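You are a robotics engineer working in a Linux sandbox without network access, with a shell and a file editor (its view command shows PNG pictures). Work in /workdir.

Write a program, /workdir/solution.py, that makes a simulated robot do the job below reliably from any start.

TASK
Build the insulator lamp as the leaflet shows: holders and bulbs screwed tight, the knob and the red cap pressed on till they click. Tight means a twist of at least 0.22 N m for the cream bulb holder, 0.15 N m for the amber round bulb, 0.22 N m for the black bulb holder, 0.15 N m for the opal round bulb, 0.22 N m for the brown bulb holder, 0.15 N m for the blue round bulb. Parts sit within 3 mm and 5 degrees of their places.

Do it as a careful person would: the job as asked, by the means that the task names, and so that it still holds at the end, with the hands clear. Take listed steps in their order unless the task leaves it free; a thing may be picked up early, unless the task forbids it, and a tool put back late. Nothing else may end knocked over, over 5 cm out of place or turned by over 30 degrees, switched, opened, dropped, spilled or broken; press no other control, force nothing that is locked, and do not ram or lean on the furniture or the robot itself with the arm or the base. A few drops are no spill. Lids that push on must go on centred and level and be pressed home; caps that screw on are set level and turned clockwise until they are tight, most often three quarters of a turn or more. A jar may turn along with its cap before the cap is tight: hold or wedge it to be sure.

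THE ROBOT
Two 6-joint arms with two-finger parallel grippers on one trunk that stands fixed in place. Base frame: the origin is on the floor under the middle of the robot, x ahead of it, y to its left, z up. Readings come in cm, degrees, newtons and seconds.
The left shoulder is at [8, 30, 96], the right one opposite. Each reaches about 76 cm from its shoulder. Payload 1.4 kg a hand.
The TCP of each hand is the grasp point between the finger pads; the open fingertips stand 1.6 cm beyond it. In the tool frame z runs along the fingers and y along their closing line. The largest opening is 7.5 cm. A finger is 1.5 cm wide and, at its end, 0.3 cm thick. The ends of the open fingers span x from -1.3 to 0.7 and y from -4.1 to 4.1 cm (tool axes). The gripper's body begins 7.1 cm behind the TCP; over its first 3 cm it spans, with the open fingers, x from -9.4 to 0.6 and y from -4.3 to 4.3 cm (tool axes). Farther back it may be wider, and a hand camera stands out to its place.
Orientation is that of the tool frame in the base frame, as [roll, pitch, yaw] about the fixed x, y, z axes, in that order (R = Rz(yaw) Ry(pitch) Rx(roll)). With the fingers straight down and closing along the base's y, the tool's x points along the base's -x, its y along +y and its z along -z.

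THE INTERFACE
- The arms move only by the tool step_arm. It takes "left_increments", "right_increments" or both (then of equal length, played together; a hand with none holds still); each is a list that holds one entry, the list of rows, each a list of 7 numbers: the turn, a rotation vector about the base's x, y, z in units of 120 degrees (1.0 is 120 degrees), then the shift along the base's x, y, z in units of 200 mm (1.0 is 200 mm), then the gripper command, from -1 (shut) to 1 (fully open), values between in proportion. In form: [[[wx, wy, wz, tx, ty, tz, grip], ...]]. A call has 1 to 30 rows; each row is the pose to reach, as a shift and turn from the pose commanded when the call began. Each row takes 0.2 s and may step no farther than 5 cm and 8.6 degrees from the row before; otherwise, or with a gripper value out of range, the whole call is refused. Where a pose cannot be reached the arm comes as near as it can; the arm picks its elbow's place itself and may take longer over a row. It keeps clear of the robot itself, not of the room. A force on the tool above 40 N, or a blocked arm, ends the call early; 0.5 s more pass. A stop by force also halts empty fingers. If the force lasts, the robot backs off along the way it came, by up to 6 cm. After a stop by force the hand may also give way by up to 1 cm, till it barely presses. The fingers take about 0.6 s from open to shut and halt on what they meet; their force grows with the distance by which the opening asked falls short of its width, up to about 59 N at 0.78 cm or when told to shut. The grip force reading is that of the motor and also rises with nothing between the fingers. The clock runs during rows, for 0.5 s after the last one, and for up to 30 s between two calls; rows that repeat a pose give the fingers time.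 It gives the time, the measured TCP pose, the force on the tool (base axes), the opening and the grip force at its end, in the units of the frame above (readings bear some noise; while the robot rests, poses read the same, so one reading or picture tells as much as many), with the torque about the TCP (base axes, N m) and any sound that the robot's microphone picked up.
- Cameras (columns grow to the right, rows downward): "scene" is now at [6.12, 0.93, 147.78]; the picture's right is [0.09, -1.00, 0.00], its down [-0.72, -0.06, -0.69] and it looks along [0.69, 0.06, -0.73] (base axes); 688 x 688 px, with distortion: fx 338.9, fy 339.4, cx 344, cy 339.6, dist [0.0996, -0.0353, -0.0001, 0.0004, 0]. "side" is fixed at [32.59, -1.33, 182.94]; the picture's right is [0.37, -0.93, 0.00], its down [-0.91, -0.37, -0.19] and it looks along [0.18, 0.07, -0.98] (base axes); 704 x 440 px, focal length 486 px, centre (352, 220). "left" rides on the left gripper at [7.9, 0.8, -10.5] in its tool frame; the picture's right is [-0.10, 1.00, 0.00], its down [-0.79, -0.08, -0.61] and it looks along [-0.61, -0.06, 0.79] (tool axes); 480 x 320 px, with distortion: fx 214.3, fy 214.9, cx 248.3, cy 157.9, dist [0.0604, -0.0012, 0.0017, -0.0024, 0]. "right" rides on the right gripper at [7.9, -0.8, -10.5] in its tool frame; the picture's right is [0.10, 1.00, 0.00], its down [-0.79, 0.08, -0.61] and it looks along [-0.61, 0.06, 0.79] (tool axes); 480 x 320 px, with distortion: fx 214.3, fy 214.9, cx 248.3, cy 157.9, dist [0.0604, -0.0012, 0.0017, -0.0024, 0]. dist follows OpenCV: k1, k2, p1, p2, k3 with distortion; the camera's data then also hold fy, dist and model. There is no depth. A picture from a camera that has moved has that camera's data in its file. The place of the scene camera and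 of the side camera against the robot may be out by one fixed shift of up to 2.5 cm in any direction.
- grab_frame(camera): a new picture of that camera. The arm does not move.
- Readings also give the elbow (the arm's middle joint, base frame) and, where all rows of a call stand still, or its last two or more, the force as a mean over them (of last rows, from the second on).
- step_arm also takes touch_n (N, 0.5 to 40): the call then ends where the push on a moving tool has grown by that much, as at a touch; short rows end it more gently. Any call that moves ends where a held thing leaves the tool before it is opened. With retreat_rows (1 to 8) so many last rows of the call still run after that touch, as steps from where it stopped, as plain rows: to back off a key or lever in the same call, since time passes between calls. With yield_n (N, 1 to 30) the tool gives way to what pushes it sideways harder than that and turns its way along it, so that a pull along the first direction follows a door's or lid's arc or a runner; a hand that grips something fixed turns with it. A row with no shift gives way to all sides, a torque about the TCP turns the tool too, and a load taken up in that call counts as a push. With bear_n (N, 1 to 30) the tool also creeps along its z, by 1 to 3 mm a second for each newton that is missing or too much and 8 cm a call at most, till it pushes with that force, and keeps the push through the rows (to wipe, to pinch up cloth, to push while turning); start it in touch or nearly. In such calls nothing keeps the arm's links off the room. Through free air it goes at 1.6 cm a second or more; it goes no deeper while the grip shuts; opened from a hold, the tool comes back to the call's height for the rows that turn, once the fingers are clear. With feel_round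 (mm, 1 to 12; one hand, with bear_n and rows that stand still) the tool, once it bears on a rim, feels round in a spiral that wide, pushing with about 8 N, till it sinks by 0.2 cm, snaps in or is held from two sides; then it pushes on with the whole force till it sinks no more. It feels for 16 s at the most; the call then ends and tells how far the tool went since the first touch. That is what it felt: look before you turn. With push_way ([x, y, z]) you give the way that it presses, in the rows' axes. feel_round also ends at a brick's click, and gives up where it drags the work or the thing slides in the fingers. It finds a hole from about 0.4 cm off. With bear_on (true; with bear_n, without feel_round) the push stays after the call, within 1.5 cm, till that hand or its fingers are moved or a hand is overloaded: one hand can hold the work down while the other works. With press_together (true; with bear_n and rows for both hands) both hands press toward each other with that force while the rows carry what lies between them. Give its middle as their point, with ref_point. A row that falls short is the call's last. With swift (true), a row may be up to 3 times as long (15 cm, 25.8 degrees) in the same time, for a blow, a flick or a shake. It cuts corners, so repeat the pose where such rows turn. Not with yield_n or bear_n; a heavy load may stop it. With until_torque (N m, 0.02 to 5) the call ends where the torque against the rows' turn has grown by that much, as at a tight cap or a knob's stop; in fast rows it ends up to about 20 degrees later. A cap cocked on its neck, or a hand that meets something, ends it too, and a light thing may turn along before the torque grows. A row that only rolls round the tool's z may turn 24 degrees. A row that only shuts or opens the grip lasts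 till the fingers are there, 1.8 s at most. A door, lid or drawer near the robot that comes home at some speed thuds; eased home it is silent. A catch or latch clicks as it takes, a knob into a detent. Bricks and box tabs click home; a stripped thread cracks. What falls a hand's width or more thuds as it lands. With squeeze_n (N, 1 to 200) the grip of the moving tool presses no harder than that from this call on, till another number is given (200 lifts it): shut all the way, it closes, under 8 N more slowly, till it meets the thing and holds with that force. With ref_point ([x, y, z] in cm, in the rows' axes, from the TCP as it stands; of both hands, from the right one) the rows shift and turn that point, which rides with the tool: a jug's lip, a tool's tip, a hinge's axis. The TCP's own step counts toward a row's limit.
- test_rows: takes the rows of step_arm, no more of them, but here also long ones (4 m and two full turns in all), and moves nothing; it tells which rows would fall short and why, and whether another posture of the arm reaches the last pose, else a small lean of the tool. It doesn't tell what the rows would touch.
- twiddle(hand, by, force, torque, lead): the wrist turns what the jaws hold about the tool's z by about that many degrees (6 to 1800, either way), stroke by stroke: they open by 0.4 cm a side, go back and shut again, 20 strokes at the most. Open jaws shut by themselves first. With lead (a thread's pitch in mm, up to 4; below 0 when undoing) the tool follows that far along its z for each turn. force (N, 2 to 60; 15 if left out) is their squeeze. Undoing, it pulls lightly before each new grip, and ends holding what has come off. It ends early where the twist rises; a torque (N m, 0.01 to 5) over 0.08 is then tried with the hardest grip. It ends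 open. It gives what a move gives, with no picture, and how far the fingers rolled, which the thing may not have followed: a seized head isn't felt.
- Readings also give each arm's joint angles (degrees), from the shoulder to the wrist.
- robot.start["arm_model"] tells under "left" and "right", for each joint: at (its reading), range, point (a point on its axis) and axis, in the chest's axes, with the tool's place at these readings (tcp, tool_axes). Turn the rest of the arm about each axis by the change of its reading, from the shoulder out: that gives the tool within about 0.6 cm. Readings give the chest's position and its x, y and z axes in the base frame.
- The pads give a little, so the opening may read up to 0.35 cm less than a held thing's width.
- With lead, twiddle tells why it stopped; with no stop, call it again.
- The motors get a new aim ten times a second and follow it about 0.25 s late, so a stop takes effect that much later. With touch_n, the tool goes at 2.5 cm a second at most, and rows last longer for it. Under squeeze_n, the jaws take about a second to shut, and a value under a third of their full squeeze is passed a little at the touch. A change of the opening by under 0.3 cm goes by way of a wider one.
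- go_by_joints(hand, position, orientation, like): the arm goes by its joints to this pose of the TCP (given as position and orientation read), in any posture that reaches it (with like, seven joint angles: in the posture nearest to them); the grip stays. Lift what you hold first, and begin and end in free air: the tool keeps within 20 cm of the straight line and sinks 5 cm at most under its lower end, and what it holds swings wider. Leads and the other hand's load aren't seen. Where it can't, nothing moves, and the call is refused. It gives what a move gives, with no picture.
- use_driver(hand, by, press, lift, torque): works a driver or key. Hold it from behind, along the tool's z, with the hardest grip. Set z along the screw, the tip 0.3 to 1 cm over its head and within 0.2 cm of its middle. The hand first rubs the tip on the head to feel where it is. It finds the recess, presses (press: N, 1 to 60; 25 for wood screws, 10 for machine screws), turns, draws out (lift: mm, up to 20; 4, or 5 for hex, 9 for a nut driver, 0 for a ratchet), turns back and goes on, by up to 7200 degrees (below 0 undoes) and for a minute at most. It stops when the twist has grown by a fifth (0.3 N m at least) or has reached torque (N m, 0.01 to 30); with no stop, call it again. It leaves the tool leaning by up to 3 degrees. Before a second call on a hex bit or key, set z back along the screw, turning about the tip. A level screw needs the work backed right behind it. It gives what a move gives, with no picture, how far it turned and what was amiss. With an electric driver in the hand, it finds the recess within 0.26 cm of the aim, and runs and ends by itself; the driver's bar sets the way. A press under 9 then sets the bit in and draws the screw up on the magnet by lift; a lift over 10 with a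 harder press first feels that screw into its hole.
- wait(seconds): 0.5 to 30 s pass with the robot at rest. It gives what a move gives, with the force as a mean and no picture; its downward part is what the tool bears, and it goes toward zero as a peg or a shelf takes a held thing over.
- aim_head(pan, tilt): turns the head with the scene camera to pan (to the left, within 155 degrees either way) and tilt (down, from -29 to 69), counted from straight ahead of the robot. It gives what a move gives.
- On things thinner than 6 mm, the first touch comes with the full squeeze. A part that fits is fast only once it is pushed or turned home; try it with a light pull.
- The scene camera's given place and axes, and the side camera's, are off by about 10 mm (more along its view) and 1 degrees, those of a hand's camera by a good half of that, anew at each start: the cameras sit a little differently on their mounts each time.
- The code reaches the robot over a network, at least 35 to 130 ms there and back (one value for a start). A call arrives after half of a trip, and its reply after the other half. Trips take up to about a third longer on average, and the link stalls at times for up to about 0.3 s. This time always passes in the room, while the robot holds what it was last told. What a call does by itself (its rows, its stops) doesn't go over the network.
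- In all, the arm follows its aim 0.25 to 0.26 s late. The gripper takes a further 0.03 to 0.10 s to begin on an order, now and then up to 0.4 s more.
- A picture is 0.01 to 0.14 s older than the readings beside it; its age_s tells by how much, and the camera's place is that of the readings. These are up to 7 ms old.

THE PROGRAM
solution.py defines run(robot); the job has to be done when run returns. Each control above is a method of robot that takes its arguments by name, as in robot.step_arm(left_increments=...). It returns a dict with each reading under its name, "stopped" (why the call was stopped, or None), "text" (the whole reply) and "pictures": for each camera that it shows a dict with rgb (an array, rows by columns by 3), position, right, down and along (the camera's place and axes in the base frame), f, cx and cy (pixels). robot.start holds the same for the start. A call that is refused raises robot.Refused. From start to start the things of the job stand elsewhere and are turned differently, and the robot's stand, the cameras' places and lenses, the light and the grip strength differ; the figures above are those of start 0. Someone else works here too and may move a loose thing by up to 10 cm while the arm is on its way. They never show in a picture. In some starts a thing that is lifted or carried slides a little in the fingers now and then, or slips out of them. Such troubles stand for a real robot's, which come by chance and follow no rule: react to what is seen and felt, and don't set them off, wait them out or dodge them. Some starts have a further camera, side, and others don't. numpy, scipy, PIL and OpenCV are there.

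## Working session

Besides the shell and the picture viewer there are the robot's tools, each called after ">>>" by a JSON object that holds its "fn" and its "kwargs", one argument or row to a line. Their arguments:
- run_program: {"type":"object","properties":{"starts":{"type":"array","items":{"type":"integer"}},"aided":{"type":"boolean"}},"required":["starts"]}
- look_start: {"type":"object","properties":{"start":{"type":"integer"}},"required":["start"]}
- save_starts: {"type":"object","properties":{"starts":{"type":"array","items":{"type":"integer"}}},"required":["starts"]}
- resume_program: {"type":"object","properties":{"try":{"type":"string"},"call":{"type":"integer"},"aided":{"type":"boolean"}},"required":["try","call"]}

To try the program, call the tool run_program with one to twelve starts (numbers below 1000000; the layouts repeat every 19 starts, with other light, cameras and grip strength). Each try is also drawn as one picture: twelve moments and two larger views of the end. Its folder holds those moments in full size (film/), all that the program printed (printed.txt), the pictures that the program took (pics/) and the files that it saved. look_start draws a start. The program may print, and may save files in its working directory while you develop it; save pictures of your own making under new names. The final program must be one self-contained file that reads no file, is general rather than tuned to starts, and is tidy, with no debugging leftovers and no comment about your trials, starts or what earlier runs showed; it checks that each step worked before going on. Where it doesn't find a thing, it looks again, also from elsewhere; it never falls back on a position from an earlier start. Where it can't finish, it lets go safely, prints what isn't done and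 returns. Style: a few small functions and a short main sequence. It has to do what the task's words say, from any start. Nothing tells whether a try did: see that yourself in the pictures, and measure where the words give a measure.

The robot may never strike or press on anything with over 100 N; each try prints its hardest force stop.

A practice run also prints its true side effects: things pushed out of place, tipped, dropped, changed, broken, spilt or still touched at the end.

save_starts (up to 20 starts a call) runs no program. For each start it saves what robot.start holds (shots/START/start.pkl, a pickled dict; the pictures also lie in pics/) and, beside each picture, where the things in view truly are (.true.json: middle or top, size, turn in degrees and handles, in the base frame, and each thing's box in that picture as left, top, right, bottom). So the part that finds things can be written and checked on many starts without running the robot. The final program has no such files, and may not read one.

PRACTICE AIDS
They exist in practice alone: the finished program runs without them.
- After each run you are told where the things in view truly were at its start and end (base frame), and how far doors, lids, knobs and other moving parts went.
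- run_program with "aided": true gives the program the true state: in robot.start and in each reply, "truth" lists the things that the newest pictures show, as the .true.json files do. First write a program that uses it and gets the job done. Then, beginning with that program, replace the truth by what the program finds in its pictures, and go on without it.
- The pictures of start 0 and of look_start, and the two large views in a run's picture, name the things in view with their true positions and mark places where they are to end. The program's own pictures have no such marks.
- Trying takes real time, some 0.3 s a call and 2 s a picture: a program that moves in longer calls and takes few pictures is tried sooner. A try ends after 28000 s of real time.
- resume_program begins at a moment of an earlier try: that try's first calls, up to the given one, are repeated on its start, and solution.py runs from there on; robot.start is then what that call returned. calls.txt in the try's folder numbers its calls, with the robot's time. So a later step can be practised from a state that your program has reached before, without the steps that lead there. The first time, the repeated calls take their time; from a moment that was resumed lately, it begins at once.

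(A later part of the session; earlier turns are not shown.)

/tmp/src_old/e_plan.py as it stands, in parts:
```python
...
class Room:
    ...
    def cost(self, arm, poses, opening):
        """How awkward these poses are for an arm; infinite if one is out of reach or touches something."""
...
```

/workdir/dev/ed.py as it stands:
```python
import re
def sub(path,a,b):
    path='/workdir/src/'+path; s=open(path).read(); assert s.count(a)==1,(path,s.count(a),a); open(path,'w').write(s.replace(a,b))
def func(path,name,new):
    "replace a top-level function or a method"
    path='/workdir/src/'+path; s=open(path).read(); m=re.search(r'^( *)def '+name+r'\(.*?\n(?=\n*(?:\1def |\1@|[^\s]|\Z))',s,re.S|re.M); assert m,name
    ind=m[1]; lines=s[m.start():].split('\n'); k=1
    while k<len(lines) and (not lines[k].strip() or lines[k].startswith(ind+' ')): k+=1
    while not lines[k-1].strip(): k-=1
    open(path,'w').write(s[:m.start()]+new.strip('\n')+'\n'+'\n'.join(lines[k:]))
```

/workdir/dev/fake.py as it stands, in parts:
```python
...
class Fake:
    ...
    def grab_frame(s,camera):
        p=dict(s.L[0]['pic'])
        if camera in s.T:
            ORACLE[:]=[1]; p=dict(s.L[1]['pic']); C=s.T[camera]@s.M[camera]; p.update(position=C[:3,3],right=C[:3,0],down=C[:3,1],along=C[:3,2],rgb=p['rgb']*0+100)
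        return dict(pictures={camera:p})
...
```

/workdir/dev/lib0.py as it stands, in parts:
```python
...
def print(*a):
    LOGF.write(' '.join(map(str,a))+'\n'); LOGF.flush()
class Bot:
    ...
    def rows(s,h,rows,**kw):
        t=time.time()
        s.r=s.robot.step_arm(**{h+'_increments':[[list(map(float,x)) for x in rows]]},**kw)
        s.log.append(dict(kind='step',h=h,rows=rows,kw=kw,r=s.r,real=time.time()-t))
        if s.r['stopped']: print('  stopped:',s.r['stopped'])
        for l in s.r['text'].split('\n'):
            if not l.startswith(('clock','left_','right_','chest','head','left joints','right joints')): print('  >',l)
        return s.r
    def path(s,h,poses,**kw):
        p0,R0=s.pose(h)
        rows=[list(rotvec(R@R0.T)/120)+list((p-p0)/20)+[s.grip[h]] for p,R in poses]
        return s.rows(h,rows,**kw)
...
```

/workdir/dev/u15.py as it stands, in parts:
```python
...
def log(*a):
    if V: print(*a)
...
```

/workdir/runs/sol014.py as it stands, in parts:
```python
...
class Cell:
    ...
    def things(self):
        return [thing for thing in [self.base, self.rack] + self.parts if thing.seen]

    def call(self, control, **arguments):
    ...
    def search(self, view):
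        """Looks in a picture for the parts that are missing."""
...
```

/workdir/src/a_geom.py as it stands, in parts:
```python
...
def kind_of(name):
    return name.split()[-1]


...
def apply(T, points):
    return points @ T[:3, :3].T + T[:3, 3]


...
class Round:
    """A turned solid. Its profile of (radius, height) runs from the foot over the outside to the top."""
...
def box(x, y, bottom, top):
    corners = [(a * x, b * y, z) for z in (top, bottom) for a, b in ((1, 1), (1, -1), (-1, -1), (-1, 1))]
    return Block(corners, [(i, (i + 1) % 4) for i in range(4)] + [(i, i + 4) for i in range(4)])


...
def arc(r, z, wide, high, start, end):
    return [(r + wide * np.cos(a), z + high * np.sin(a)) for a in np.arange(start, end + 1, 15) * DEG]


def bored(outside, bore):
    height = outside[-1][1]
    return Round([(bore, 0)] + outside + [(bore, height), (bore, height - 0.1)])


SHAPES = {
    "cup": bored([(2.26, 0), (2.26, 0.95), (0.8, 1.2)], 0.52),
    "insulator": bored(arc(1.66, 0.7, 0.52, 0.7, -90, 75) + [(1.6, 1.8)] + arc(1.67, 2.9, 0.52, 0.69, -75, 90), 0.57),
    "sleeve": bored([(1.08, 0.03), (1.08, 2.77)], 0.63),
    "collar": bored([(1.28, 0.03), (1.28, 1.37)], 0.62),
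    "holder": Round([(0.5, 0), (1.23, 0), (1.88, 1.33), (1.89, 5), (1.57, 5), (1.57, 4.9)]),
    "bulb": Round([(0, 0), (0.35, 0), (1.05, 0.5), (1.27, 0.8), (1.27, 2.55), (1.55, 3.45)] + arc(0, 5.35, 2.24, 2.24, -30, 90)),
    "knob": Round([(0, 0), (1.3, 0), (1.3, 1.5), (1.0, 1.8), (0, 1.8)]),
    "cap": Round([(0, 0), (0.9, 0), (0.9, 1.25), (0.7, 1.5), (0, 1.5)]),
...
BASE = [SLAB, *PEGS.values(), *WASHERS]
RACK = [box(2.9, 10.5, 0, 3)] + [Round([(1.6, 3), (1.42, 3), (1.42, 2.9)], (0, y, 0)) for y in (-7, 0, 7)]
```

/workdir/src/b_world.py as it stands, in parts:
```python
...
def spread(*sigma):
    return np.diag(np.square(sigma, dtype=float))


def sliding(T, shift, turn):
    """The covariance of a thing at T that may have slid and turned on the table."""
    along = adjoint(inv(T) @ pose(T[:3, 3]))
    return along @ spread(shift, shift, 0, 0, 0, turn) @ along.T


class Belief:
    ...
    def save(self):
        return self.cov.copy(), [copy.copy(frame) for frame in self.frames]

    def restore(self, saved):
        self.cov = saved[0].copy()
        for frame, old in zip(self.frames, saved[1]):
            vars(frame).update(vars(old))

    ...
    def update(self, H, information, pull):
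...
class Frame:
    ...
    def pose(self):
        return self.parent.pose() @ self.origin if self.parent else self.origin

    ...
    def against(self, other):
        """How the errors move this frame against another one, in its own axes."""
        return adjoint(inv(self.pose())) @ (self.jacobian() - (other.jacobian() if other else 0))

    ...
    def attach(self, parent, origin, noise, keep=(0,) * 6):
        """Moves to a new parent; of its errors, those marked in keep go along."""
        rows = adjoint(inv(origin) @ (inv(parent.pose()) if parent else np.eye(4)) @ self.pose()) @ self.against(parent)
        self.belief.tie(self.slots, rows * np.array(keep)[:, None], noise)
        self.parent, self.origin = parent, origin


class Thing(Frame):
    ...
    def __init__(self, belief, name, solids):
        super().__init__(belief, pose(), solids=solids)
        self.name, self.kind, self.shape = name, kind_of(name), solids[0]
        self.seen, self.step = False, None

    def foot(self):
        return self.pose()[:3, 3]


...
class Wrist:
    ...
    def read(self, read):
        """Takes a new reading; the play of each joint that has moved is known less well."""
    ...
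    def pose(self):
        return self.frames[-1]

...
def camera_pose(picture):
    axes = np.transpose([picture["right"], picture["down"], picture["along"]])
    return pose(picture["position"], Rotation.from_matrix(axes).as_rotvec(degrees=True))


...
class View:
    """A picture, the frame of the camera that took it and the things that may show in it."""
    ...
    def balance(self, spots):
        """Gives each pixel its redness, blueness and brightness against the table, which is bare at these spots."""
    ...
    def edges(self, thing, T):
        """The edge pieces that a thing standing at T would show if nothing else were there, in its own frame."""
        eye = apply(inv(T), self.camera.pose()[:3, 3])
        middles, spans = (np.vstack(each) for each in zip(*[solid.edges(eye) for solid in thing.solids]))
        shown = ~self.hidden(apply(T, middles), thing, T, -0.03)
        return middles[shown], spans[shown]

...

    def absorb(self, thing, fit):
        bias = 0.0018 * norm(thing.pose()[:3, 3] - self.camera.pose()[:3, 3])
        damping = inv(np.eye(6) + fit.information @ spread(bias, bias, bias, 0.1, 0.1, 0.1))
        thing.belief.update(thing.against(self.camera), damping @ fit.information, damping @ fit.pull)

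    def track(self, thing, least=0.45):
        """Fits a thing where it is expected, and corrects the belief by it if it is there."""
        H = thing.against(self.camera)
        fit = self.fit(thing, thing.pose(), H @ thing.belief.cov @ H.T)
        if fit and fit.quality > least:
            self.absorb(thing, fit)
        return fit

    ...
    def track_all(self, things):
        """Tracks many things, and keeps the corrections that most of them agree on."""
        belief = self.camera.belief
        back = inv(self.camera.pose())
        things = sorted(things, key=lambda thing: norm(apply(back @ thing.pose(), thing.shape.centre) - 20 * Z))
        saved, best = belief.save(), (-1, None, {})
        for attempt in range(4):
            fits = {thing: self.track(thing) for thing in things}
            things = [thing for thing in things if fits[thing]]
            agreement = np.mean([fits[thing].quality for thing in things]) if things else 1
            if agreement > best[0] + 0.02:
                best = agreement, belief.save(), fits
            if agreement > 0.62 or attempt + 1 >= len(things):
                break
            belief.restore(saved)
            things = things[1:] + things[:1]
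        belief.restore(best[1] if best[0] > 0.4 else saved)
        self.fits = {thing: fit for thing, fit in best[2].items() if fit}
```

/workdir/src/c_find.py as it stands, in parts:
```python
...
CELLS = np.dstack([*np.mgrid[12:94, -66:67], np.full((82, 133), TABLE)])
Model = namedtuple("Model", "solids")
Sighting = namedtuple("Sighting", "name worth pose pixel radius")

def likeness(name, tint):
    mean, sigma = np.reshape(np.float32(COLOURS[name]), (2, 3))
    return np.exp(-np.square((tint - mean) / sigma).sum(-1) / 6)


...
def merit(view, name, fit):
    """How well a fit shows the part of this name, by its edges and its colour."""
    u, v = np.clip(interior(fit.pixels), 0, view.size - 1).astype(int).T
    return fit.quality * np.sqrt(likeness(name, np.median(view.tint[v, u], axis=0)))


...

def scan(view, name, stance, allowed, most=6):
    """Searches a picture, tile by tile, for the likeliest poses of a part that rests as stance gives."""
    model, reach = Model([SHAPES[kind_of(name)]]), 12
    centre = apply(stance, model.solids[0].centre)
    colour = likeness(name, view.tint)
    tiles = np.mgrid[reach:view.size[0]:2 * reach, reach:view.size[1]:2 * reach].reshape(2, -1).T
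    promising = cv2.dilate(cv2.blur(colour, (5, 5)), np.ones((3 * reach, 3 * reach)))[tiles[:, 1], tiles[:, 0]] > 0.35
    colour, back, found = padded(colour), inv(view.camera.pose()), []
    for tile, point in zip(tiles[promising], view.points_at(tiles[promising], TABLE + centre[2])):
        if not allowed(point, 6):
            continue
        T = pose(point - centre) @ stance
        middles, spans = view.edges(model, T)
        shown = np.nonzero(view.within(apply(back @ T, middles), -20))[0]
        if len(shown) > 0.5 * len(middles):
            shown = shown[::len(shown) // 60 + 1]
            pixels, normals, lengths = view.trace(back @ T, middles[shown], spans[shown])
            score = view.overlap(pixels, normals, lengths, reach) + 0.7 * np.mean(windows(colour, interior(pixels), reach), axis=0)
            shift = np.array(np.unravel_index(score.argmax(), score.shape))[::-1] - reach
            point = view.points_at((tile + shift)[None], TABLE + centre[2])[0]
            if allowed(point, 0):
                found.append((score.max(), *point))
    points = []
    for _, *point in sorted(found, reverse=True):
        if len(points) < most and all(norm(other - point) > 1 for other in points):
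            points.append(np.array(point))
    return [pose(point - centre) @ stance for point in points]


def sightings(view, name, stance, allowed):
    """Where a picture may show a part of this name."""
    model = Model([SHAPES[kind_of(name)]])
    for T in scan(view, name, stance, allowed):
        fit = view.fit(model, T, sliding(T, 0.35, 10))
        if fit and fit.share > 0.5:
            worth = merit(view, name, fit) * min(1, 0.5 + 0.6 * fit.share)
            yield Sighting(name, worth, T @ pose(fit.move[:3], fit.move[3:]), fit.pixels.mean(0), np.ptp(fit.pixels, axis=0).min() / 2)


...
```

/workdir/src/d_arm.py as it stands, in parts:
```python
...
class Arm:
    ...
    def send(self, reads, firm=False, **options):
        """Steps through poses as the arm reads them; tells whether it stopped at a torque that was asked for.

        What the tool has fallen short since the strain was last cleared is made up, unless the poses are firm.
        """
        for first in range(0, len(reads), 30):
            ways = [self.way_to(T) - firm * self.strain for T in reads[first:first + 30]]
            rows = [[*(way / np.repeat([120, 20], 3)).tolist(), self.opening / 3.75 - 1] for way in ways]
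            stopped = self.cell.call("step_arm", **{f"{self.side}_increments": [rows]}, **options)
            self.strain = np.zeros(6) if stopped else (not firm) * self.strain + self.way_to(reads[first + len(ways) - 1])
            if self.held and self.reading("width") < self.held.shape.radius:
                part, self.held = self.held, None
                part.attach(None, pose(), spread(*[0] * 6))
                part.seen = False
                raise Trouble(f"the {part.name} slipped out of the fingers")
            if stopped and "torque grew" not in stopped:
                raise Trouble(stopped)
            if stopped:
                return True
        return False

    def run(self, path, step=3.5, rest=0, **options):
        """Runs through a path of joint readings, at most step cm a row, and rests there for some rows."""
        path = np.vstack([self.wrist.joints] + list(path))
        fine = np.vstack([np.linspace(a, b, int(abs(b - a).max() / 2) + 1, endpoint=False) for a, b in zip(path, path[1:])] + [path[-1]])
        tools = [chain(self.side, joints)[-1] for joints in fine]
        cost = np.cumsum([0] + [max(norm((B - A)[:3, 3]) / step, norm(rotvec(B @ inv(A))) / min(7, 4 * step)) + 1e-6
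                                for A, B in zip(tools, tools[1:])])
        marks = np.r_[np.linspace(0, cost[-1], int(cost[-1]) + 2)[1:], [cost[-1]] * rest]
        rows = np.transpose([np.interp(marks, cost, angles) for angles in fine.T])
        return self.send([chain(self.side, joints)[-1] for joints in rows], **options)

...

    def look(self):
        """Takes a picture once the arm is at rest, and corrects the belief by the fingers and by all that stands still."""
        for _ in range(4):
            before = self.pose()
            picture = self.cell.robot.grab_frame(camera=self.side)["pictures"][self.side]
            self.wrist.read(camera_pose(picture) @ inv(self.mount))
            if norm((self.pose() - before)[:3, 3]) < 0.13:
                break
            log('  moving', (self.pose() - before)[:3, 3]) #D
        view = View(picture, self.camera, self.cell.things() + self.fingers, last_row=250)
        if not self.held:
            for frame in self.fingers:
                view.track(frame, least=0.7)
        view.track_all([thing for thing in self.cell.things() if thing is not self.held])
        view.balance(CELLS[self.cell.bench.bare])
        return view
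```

```bash
cd /workdir && grep -h -A1 "SLID" runs/01[34]_start*/dbg.txt | grep held | cut -c1-175; echo; grep -h "held #" runs/01[34]_start*/dbg.txt | python -c "
import sys,re,numpy as np
L=[(re.search(r'q (\S+)/(\S+)',l),re.search(r'err\[(.*?)\]',l),re.search(r'base err\[(.*?)\]',l),l) for l in sys.stdin]
q=np.array([float(a[1]) for a,b,c,l in L]); print(np.percentile(q,[1,5,10,25,50]))
for a,b,c,l in L:
    if b and c:
        e=np.array(b[1].split(),float)[:2]-np.array(c[1].split(),float)
        if np.linalg.norm(e)>.45: print(l[:150].rstrip())
" | head -50
```

```text
  held #446 q 0.43/0.65 moved [-0.37 -0.03  0.02] [-0.71  7.2 ] axis [ 5.81 -3.2 ] err[-0.04  0.02  0.17] tilt 5 z 88.2 base err[-0.02 -0.06] cs73 bb83 n5
  held #330 q 0.43/0.68 moved [-0.53 -0.05  0.14] [-1.64  7.69] axis [ 7.27 -1.23] err[-0.58  0.09  0.25] tilt 4 z 90.3 base err[-0.41 -0.19] bc80 bb85 n5
  held #573 q 0.30/0.56 moved [ 0.04  0.   -0.24] [-0.03 -0.88] axis [-0.32  0.07] err[-0.55  0.05  0.17] tilt 2 z 89.9 base err[-0.45 -0.15] bc95 bb87 bc78 n6
  held #613 q 0.45/0.68 moved [-0.08 -0.   -0.18] [-0.04 -0.23] axis [-0.79  0.33] err[-0.54  0.02  0.12] tilt 3 z 80.1 base err[-0.43 -0.15] bc62 bb72 rc88 bi74 bc48 n12
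  held #673 q 0.18/0.58 moved [-0.01  0.01 -0.23] [ 0.09 -1.5 ] axis [-0.74 -0.24] err[-0.55 -0.03  0.18] tilt 2 z 89.9 base err[-0.46 -0.14] bc84 bb87 n5
  held #867 q 0.48/0.74 moved [-0.31 -0.03  0.03] [-1.12  5.29] axis [ 5.06 -2.22] err[-0.47  0.09  0.14] tilt 3 z 87.5 base err[-0.39 -0.02] cs81 bc89 bb85 n6
  held #985 q 0.49/0.71 moved [-0.22 -0.03 -0.01] [-1.01  4.38] axis [ 4.22 -1.69] err[-0.43  0.05  0.15] tilt 3 z 87.6 base err[-0.41 -0.05] cs82 bc91 bb86 n6
  held #1118 q 0.58/0.70 moved [-0.12 -0.05 -0.02] [-1.45  2.94] axis [ 3.35 -0.15] err[-0.39  0.04  0.17] tilt 2 z 87.8 base err[-0.41 -0.09] cs77 bc93 bb84 n6
  held #1181 q 0.49/0.78 moved [-0.4   0.08  0.02] [1.1  7.84] axis [ 5.57 -4.88] err[-0.45  0.05  0.15] tilt 6 z 87.7 base err[-0.39 -0.07] cs80 bc95 bb83 n6
  held #1285 q 0.53/0.67 moved [-0.18 -0.02  0.01] [-0.74  3.34] axis [ 3.08 -1.03] err[-0.51  0.13  0.22] tilt 1 z 87.7 base err[-0.41 -0.08] cs82 bc93 bb83 n6
  held #82 q 0.71/0.84 moved [-0.08 -0.02 -0.04] [0.27 2.09] axis [1.69 0.89]  bb63 rc80 n4
  held #92 q 0.75/0.87 moved [ 0.79 -0.07  0.01] [-0.93 -3.4 ] axis [-3.62 -1.34]  bb53 rc83 n4
  held #158 q 0.75/0.87 moved [-0.53  0.13  0.06] [0.84 1.44] axis [ 0.57 -0.63]  bb70 n9
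  held #118 q 0.65/0.77 moved [-0.77 -0.08  0.15] [0.11 1.49] axis [0.87 0.63] err[-0.43 -0.61  0.23] tilt 1 z 92.0 base err[-0.06  0.06] bc69 bb83 n5
  held #372 q 0.33/0.69 moved [-0.67 -0.08  0.09] [-1.27 13.04] axis [10.82 -5.71] err[0.03 0.17 0.16] tilt 9 z 87.4 base err[0.08 0.  ] cs77 bc62 bb63 n7
  held #271 q 0.25/0.63 moved [-0.06  0.   -0.25] [0.29 1.01] axis [ 0.94 -0.8 ] err[-0.49  0.17  0.18] tilt 1 z 79.8 base err[-0.32  0.08] bk96 rc79 bb67 bc59 bc29 bi68 bc38 
  held #378 q 0.06/0.69 moved [-0.34 -0.01 -0.37] [-0.2   4.78] axis [ 4.91 -2.6 ] err[-0.37  0.19  0.09] tilt 1 z 88.8 base err[-0.36  0.06] cs83 bb76 n6

[0.45 0.53 0.57 0.64 0.76]
  held #978 q 0.81/0.83 moved [ 0.07 -0.11 -0.01] [-1.25 -1.35] axis [-0.57  1.39] err[ 0.39  0.01 -0.06] tilt 1 z 79.0 base err[-0.11 -0.06]  n0
  held #118 q 0.65/0.77 moved [-0.77 -0.08  0.15] [0.11 1.49] axis [0.87 0.63] err[-0.43 -0.61  0.23] tilt 1 z 92.0 base err[-0.06  0.06] bc69 bb83 n5
  held #120 q 0.73/0.74 moved [-0.01  0.01  0.  ] [-0.11  0.02] axis [-0.6 -0.1] err[-0.49 -0.54  0.22] tilt 1 z 90.2 base err[-0.01  0.06] bc69 bb86
  held #130 q 0.75/0.78 moved [ 0.    0.01 -0.  ] [0.   0.05] axis [-0.56 -1.05] err[-0.46 -0.58  0.2 ] tilt 2 z 89.9 base err[0.01 0.07] bc68 bb85 n6
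  held #132 q 0.75/0.79 moved [-0.02 -0.   -0.  ] [-0.01  0.13] axis [ 0.47 -0.24] err[-0.36 -0.72  0.15] tilt 0 z 91.3 base err[0.04 0.03] bc71 bb83
  held #134 q 0.73/0.78 moved [-0.01 -0.   -0.  ] [-0.02  0.13] axis [0.14 0.04] err[-0.37 -0.65  0.15] tilt 1 z 90.3 base err[0.04 0.03] bc70 bb84 n6
  held #144 q 0.66/0.72 moved [-0.01 -0.    0.  ] [-0.08  0.09] axis [-1.42 -0.68] err[-0.33 -0.75  0.2 ] tilt 2 z 89.3 base err[0.04 0.03] bc69 bb80
  held #146 q 0.74/0.78 moved [-0.01  0.   -0.  ] [-0.02  0.21] axis [-0.49 -0.13] err[-0.43 -0.72  0.19] tilt 1 z 91.4 base err[0.01 0.06] bc67 bb78
  held #148 q 0.74/0.74 moved [-0.  0.  0.] [-0.02 -0.09] axis [-0.08 -0.43] err[-0.48 -0.67  0.14] tilt 1 z 90.7 base err[0.   0.05] bc71 bb81 n6
  held #158 q 0.73/0.78 moved [-0.01 -0.   -0.  ] [0.   0.31] axis [-0.57 -0.7 ] err[-0.46 -0.71  0.13] tilt 1 z 89.6 base err[0.01 0.05] bc69 bb82 n6
  held #160 q 0.66/0.76 moved [-0.    0.   -0.01] [-0.01  0.65] axis [ 0.33 -0.  ] err[-0.01 -0.79  0.2 ] tilt 1 z 80.8 base err[-0.04 -0.02] rc74 bk7
  held #162 q 0.70/0.73 moved [-0.01 -0.   -0.01] [-0.06  0.22] axis [-0.24  0.14] err[ 0.05 -0.69  0.19] tilt 1 z 75.8 base err[-0.04 -0.01] bb75 bc7
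  held #252 q 0.68/0.75 moved [-0.03  0.    0.02] [-0.05 -0.35] axis [-0.94  0.42] err[ 1.58 -0.57  1.25] tilt 3 z 79.5 base err[0.34 0.55] bk62 rc24
  held #347 q 0.64/0.72 moved [-0.05  0.    0.01] [-0.1   1.28] axis [ 3.56 -1.23] err[-0.92  1.19 -2.7 ] tilt 1 z 92.7 base err[0.41 0.56] bc15 bb13
  held #171 q 0.65/0.63 moved [-0.03 -0.01  0.09] [-0.87  0.88] axis [0.2  1.97] err[-0.65 -0.55  0.1 ] tilt 1 z 79.5 base err[-0.25 -0.3 ] bc65 bb77
  held #186 q 0.75/0.73 moved [-0.03 -0.01  0.  ] [0.01 0.12] axis [-0.75 -0.38] err[-0.52 -0.77  0.16] tilt 2 z 89.7 base err[-0.19 -0.4 ] bc60 bb78
  held #188 q 0.73/0.81 moved [-0.02 -0.    0.  ] [0.01 0.  ] axis [-0.67 -0.35] err[-0.54 -0.7   0.11] tilt 1 z 91.6 base err[-0.2  -0.36] bc74 bb81
  held #190 q 0.73/0.83 moved [-0.02 -0.    0.  ] [ 0.01 -0.  ] axis [-0.44 -0.14] err[-0.53 -0.74  0.07] tilt 1 z 90.7 base err[-0.18 -0.33] bc59 bb7
  held #201 q 0.74/0.75 moved [-0.02 -0.    0.  ] [0.   0.05] axis [-1.24 -1.1 ] err[-0.49 -0.77  0.13] tilt 2 z 89.8 base err[-0.15 -0.32] bc59 bb77
  held #203 q 0.73/0.73 moved [-0.01 -0.    0.  ] [-0.    0.06] axis [0.04 0.16] err[-0.5  -0.75  0.19] tilt 1 z 91.3 base err[-0.15 -0.32] bc73 bb79
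  held #205 q 0.74/0.73 moved [-0.01 -0.    0.  ] [0.   0.01] axis [-0.24 -0.03] err[-0.52 -0.78  0.15] tilt 1 z 90.6 base err[-0.12 -0.32] bc64 bb79
  held #215 q 0.73/0.75 moved [-0.01 -0.    0.  ] [-0.01  0.08] axis [-0.8 -0.9] err[-0.46 -0.9   0.13] tilt 2 z 89.5 base err[-0.11 -0.32] bc63 bb79
  held #217 q 0.59/0.65 moved [-0.   -0.   -0.01] [-0.02  0.23] axis [-0.37 -0.62] err[-0.15 -0.98  0.04] tilt 2 z 80.8 base err[-0.14 -0.33] bk49 rc7
  held #219 q 0.71/0.81 moved [-0.02 -0.    0.  ] [-0.06  0.21] axis [0.14 0.03] err[-0.19 -0.94  0.08] tilt 1 z 76.1 base err[-0.14 -0.33] bb67 n9
  held #269 q 0.72/0.76 moved [ 0.03  0.01 -0.  ] [ 0.24 -0.21] axis [ 1.26 -1.72] err[-0.66  0.05 -1.4 ] tilt 2 z 87.0 base err[ 0.15 -0.09] bc14 bc1
```

```bash
cd /workdir && cat > dev/ins3.py <<'E'
import sys,re,glob,numpy as np,collections
D=collections.defaultdict(list)
for f in sorted(glob.glob(f'/workdir/runs/{sys.argv[1]}_*/dbg.txt')):
    cur=None
    for l in open(f):
        if l.startswith('PICK'): cur=dict(name=l.split()[2],mv=0,slid=False,f=f[-10:-8],first=None)
        elif cur:
            if l.startswith('FIT'): m=re.search(r'tilt (\S+) yaw (\S+)',l); cur['tilt']=int(m[1]); cur['yaw']=np.radians(int(m[2]))
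            if 'SLID' in l: cur['slid']=True
            if l.startswith('  held'):
                cur['mv']+=float(re.search(r'moved \[(.*?)\]',l)[1].split()[0]); cur['l']=l
            if l.startswith('  lined'):
                m=re.search(r'err\[(.*?)\] tilt.*base err\[(.*?)\]',cur['l'])
                if m and not cur['slid']:
                    e=np.array(m[1].split(),float)[:2]-np.array(m[2].split(),float); c,s=np.cos(cur['yaw']),np.sin(cur['yaw'])
                    D[cur['name']].append((cur['mv'],e[0]*c+e[1]*s,e[1]*c-e[0]*s,cur['tilt']))
                cur=None
np.set_printoptions(precision=2,suppress=True)
for n,v in D.items():
    A=np.array(v); print(n,len(A),'moved %.2f±%.2f  err %.2f±%.2f side %.2f±%.2f  err-without %.2f±%.2f'%(A[:,0].mean(),A[:,0].std(),A[:,1].mean(),A[:,1].std(),A[:,2].mean(),A[:,2].std(),(A[:,1]-A[:,0]).mean(),(A[:,1]-A[:,0]).std()))
    if n=='cup': print(A[np.argsort(A[:,3])][:,[3,0,1]].T)
E
python dev/ins3.py '01[34]'
```

```text
cup 35 moved -0.06±0.08  err 0.06±0.15 side 0.02±0.08  err-without 0.12±0.16
[[-36.     3.    10.    14.    15.    19.    23.    23.    23.    24.
   28.    28.    29.    33.    34.    34.    34.    34.    37.    39.
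   48.    48.    48.    48.    48.    48.    48.    49.    49.    49.
   49.    49.    50.    51.    54.  ]
 [  0.05  -0.16  -0.06  -0.16  -0.01   0.01   0.    -0.09  -0.11  -0.09
   -0.01   0.08   0.06  -0.02   0.02  -0.02  -0.01  -0.07  -0.14  -0.01
   -0.07   0.02  -0.12  -0.01  -0.2   -0.1   -0.17  -0.15   0.01  -0.06
   -0.02  -0.17  -0.12  -0.1   -0.23]
 [  0.05   0.09   0.07   0.12   0.08  -0.02   0.01   0.18   0.11   0.12
   -0.03   0.18   0.04   0.29   0.21   0.03   0.01   0.21   0.07   0.11
    0.39  -0.11  -0.08  -0.01   0.22   0.19   0.26  -0.04   0.15   0.03
   -0.02   0.    -0.25  -0.42  -0.13]]
insulator 46 moved -0.15±0.09  err -0.06±0.10 side 0.06±0.04  err-without 0.09±0.13
sleeve 10 moved -0.05±0.05  err 0.02±0.10 side -0.04±0.08  err-without 0.06±0.12
collar 10 moved -0.08±0.10  err -0.05±0.13 side 0.05±0.05  err-without 0.03±0.11
holder 6 moved -0.09±0.06  err 0.11±0.10 side -0.02±0.05  err-without 0.21±0.08
bulb 6 moved -0.03±0.06  err 0.05±0.11 side -0.06±0.13  err-without 0.09±0.16
```

```bash
cd /workdir && cp -r src src_014 && cat > /tmp/e1.py <<'E'
import sys; sys.path.insert(0,'/workdir/dev')
from ed import *
# ---- geometry
sub('a_geom.py','"insulator": bored(arc(1.66, 0.7, 0.52, 0.7, -90, 75) + [(1.6, 1.8)] + arc(1.67, 2.9, 0.52, 0.69, -75, 90), 0.57),',
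 '"insulator": bored(arc(1.67, 0.7, 0.52, 0.7, -90, 75) + [(1.6, 1.8)] + arc(1.68, 2.9, 0.52, 0.69, -75, 90), 0.57),')
sub('a_geom.py','"knob": Round([(0, 0), (1.3, 0), (1.3, 1.5), (1.0, 1.8), (0, 1.8)]),','"knob": Round([(0, 0), (1.32, 0), (1.32, 1.52), (1.02, 1.82), (0, 1.82)]),')
sub('a_geom.py','''RACK = [box(2.9, 10.5, 0, 3)] + [Round([(1.6, 3), (1.42, 3), (1.42, 2.9)], (0, y, 0)) for y in (-7, 0, 7)]
''','''HOLES = [Round([(1.6, 3), (1.42, 3), (1.42, 2.9)], (0, y, 0)) for y in (-7, 0, 7)]
RACK = [box(2.9, 10.5, 0, 3), *HOLES]


def resting(kind, lean, yaw=0):
    """The pose of a part that touches the ground, with its middle over the origin and its axis leaning toward yaw."""
    shape, T = SHAPES[kind], pose(turn=Y * lean)
    lowest = (shape.profile @ [-abs(T[2, 0]), T[2, 2]]).min()
    return pose(turn=Z * yaw) @ pose([-T[0, 2] * shape.height / 2, 0, -lowest]) @ T


def lying(kind, step):
    """The poses of a part on its side, every step degrees round."""
    return [resting(kind, 78 if kind == "bulb" else 90, yaw) for yaw in range(0, 360, step)]
''')
# ---- world
sub('b_world.py','''        self.seen, self.step = False, None

    def foot(self):
        return self.pose()[:3, 3]
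''','''        self.seen, self.lost, self.step = False, False, None

    def foot(self):
        return self.pose()[:3, 3]

    def stands(self):
        return self.pose()[2, 2] > 0.9

    def lose(self):
        self.seen, self.lost, self.step = False, True, None
        if self.parent:
            self.attach(None, pose(), spread(*[0] * 6))
''')
func('b_world.py','absorb','''
    def absorb(self, thing, fit):
        """Corrects the belief by a fit, which is trusted least for the distance of a small thing."""
        sight = apply(inv(thing.pose()), self.camera.pose()[:3, 3])
        bias = spread(*[0.0018 * norm(sight)] * 3, 0.1, 0.1, 0.1)
        bias[:3, :3] += np.outer(sight, sight) * (0.02 / thing.solids[0].extent) ** 2
        damping = inv(np.eye(6) + fit.information @ bias)
        thing.belief.update(thing.against(self.camera), damping @ fit.information, damping @ fit.pull)
''')
sub('b_world.py','"""Tracks many things, and keeps the corrections that most of them agree on."""','"""Tracks many things, keeps the corrections that most of them agree on, and tells how well they agree."""')
sub('b_world.py','''        self.fits = {thing: fit for thing, fit in best[2].items() if fit}''','''        self.fits = {thing: fit for thing, fit in best[2].items() if fit}
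        return best[0]''')
# ---- finding
func('c_find.py','sightings','''
def stances(part):
    """The ways in which a part may rest; one that was lost may have tumbled."""
    upside_down = [resting(part.kind, 180)] * (part.kind in ("cap", "knob", "cup", "holder"))
    return [pose()] + (lying(part.kind, 30) + upside_down) * part.lost


def sightings(view, part, allowed):
    """Where a picture may show a part."""
    for T in [T for stance in stances(part) for T in scan(view, part, stance, allowed)]:
        fit = view.fit(part, T, sliding(T, 0.35, 12))
        if fit and fit.share > 0.5:
            worth = merit(view, part.name, fit) * min(1, 0.5 + 0.6 * fit.share) * (1 if T[2, 2] > 0.9 else 0.9)
            yield Sighting(part.name, worth, T @ pose(fit.move[:3], fit.move[3:]), fit.pixels.mean(0), np.ptp(fit.pixels, axis=0).min() / 2)
''')
sub('c_find.py','def scan(view, name, stance, allowed, most=6):','def scan(view, part, stance, allowed, most=6):')
sub('c_find.py','''    model, reach = Model([SHAPES[kind_of(name)]]), 12
    centre = apply(stance, model.solids[0].centre)
    colour = likeness(name, view.tint)
''','''    centre, colour, reach = apply(stance, part.shape.centre), likeness(part.name, view.tint), 12
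''')
sub('c_find.py','view.edges(model, T)','view.edges(part, T)')
sub('c_find.py','Model = namedtuple("Model", "solids")\n','')
# ---- arm
sub('d_arm.py','''                part, self.held = self.held, None
                part.attach(None, pose(), spread(*[0] * 6))
                part.seen = False
                raise''','''                part, self.held = self.held, None
                part.lose()
                raise''')
sub('d_arm.py','''        """Runs through a path of joint readings, at most step cm a row, and rests there for some rows."""''',
 '''        """Runs through a path of joint readings, at most step cm a row, and eases into its end over rest more rows."""''')
sub('d_arm.py','''        marks = np.r_[np.linspace(0, cost[-1], int(cost[-1]) + 2)[1:], [cost[-1]] * rest]
''','''        marks = np.linspace(0, cost[-1], int(cost[-1]) + 2)[1:]
        marks = np.convolve(np.r_[marks, [cost[-1]] * (rest + 2)], np.ones(3) / 3)[:len(marks) + rest] if rest > 1 else np.r_[marks, [cost[-1]] * rest]
''')
func('d_arm.py','look','''
    def look(self):
        """Takes a picture once the arm is at rest, and corrects the belief by the fingers and by all that stands still."""
        cell = self.cell
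        for patience in (3, 2, 1, 0):
            saved, before = cell.belief.save(), self.pose()
            picture = cell.robot.grab_frame(camera=self.side)["pictures"][self.side]
            self.wrist.read(camera_pose(picture) @ inv(self.mount))
            if patience and norm((self.pose() - before)[:3, 3]) > 0.13:
                log('  moving', (self.pose() - before)[:3, 3]) #D
                continue
            view = View(picture, self.camera, cell.things() + self.fingers, last_row=250)
            for frame in self.fingers * (not self.held):
                view.track(frame, least=0.7)
            agreement = view.track_all([thing for thing in cell.things() if thing is not self.held])
            if agreement > 0.52 or patience < 2:
                break
            log('  unclear %.2f #%d' % (agreement, cell.robot.n), len(view.fits)) #D
            cell.belief.restore(saved)
            cell.call("wait", seconds=0.6)
        view.balance(CELLS[cell.bench.bare])
        return view
''')
E
python /tmp/e1.py; grep -n "sightings\|scan(" dev/u15.py; cat dev/u15.py | head -40
```

```text
from core import *
class R: pass
def short(n): return n.replace(' bulb holder',' holder').replace(' round','')
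V=[]
def log(*a):
    if V: print(*a)
import core; core.log=log
def errs(cell,tr):
    out=[]
    for p in [cell.base]+cell.parts:
        c=[np.array(t['centre'][:2]) for t in tr.values() if short(t['name'])==p.name or p.name=='base' and 'base' in t['name']]
        if not p.seen: out.append('MISS:'+p.name)
        elif c: out.append(min((p.foot()[:2]-x for x in c),key=norm))
    e=np.array([o for o in out if not isinstance(o,str)]); m=np.median(e,0); return f"median {m} worst {norm(e-m,axis=1).max():.2f} "+' '.join(o for o in out if isinstance(o,str))
def survey(st,each=None):
    S,L=pickle.load(open(f'../runs/010_start{st}/log.pkl','rb')); r=R(); r.start=S; cell=Cell(r); tr={}
    for l in L:
        for t in l['truth']: tr[t['name'],tuple(t['centre'])]=t
    for l in L:
        r.grab_frame=lambda camera:dict(pictures={camera:l['pic']}); t0=time.time(); V[:]=[] if l['cam']=='scene' else [1]
        if l['cam']=='scene': v=cell.glance()
        else:
            arm=cell.arms[l['cam']=='right']; v=arm.look(); cell.doubt(v); cell.search(v)
        if each: each(cell,l,v,tr,time.time()-t0)
    return cell,tr
if __name__=='__main__':
  for st in map(int,sys.argv[1:]):
    def each(cell,l,v,tr,dt):
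        ms=sorted((merit(v,p.name,f),p.name) for p,f in v.fits.items() if p in cell.parts and f.share>.75)
        print(st,l['cam'],len(v.fits),'q %.2f'%np.mean([f.quality for f in v.fits.values()]+[.7]),ms and '%.2f %s'%ms[0],errs(cell,tr),'%.1fs'%dt)
    cell,tr=survey(st,each); pickle.dump(([p.foot() for p in cell.parts[:2]]),open(f'/tmp/ck{st}.pkl','wb'))
```

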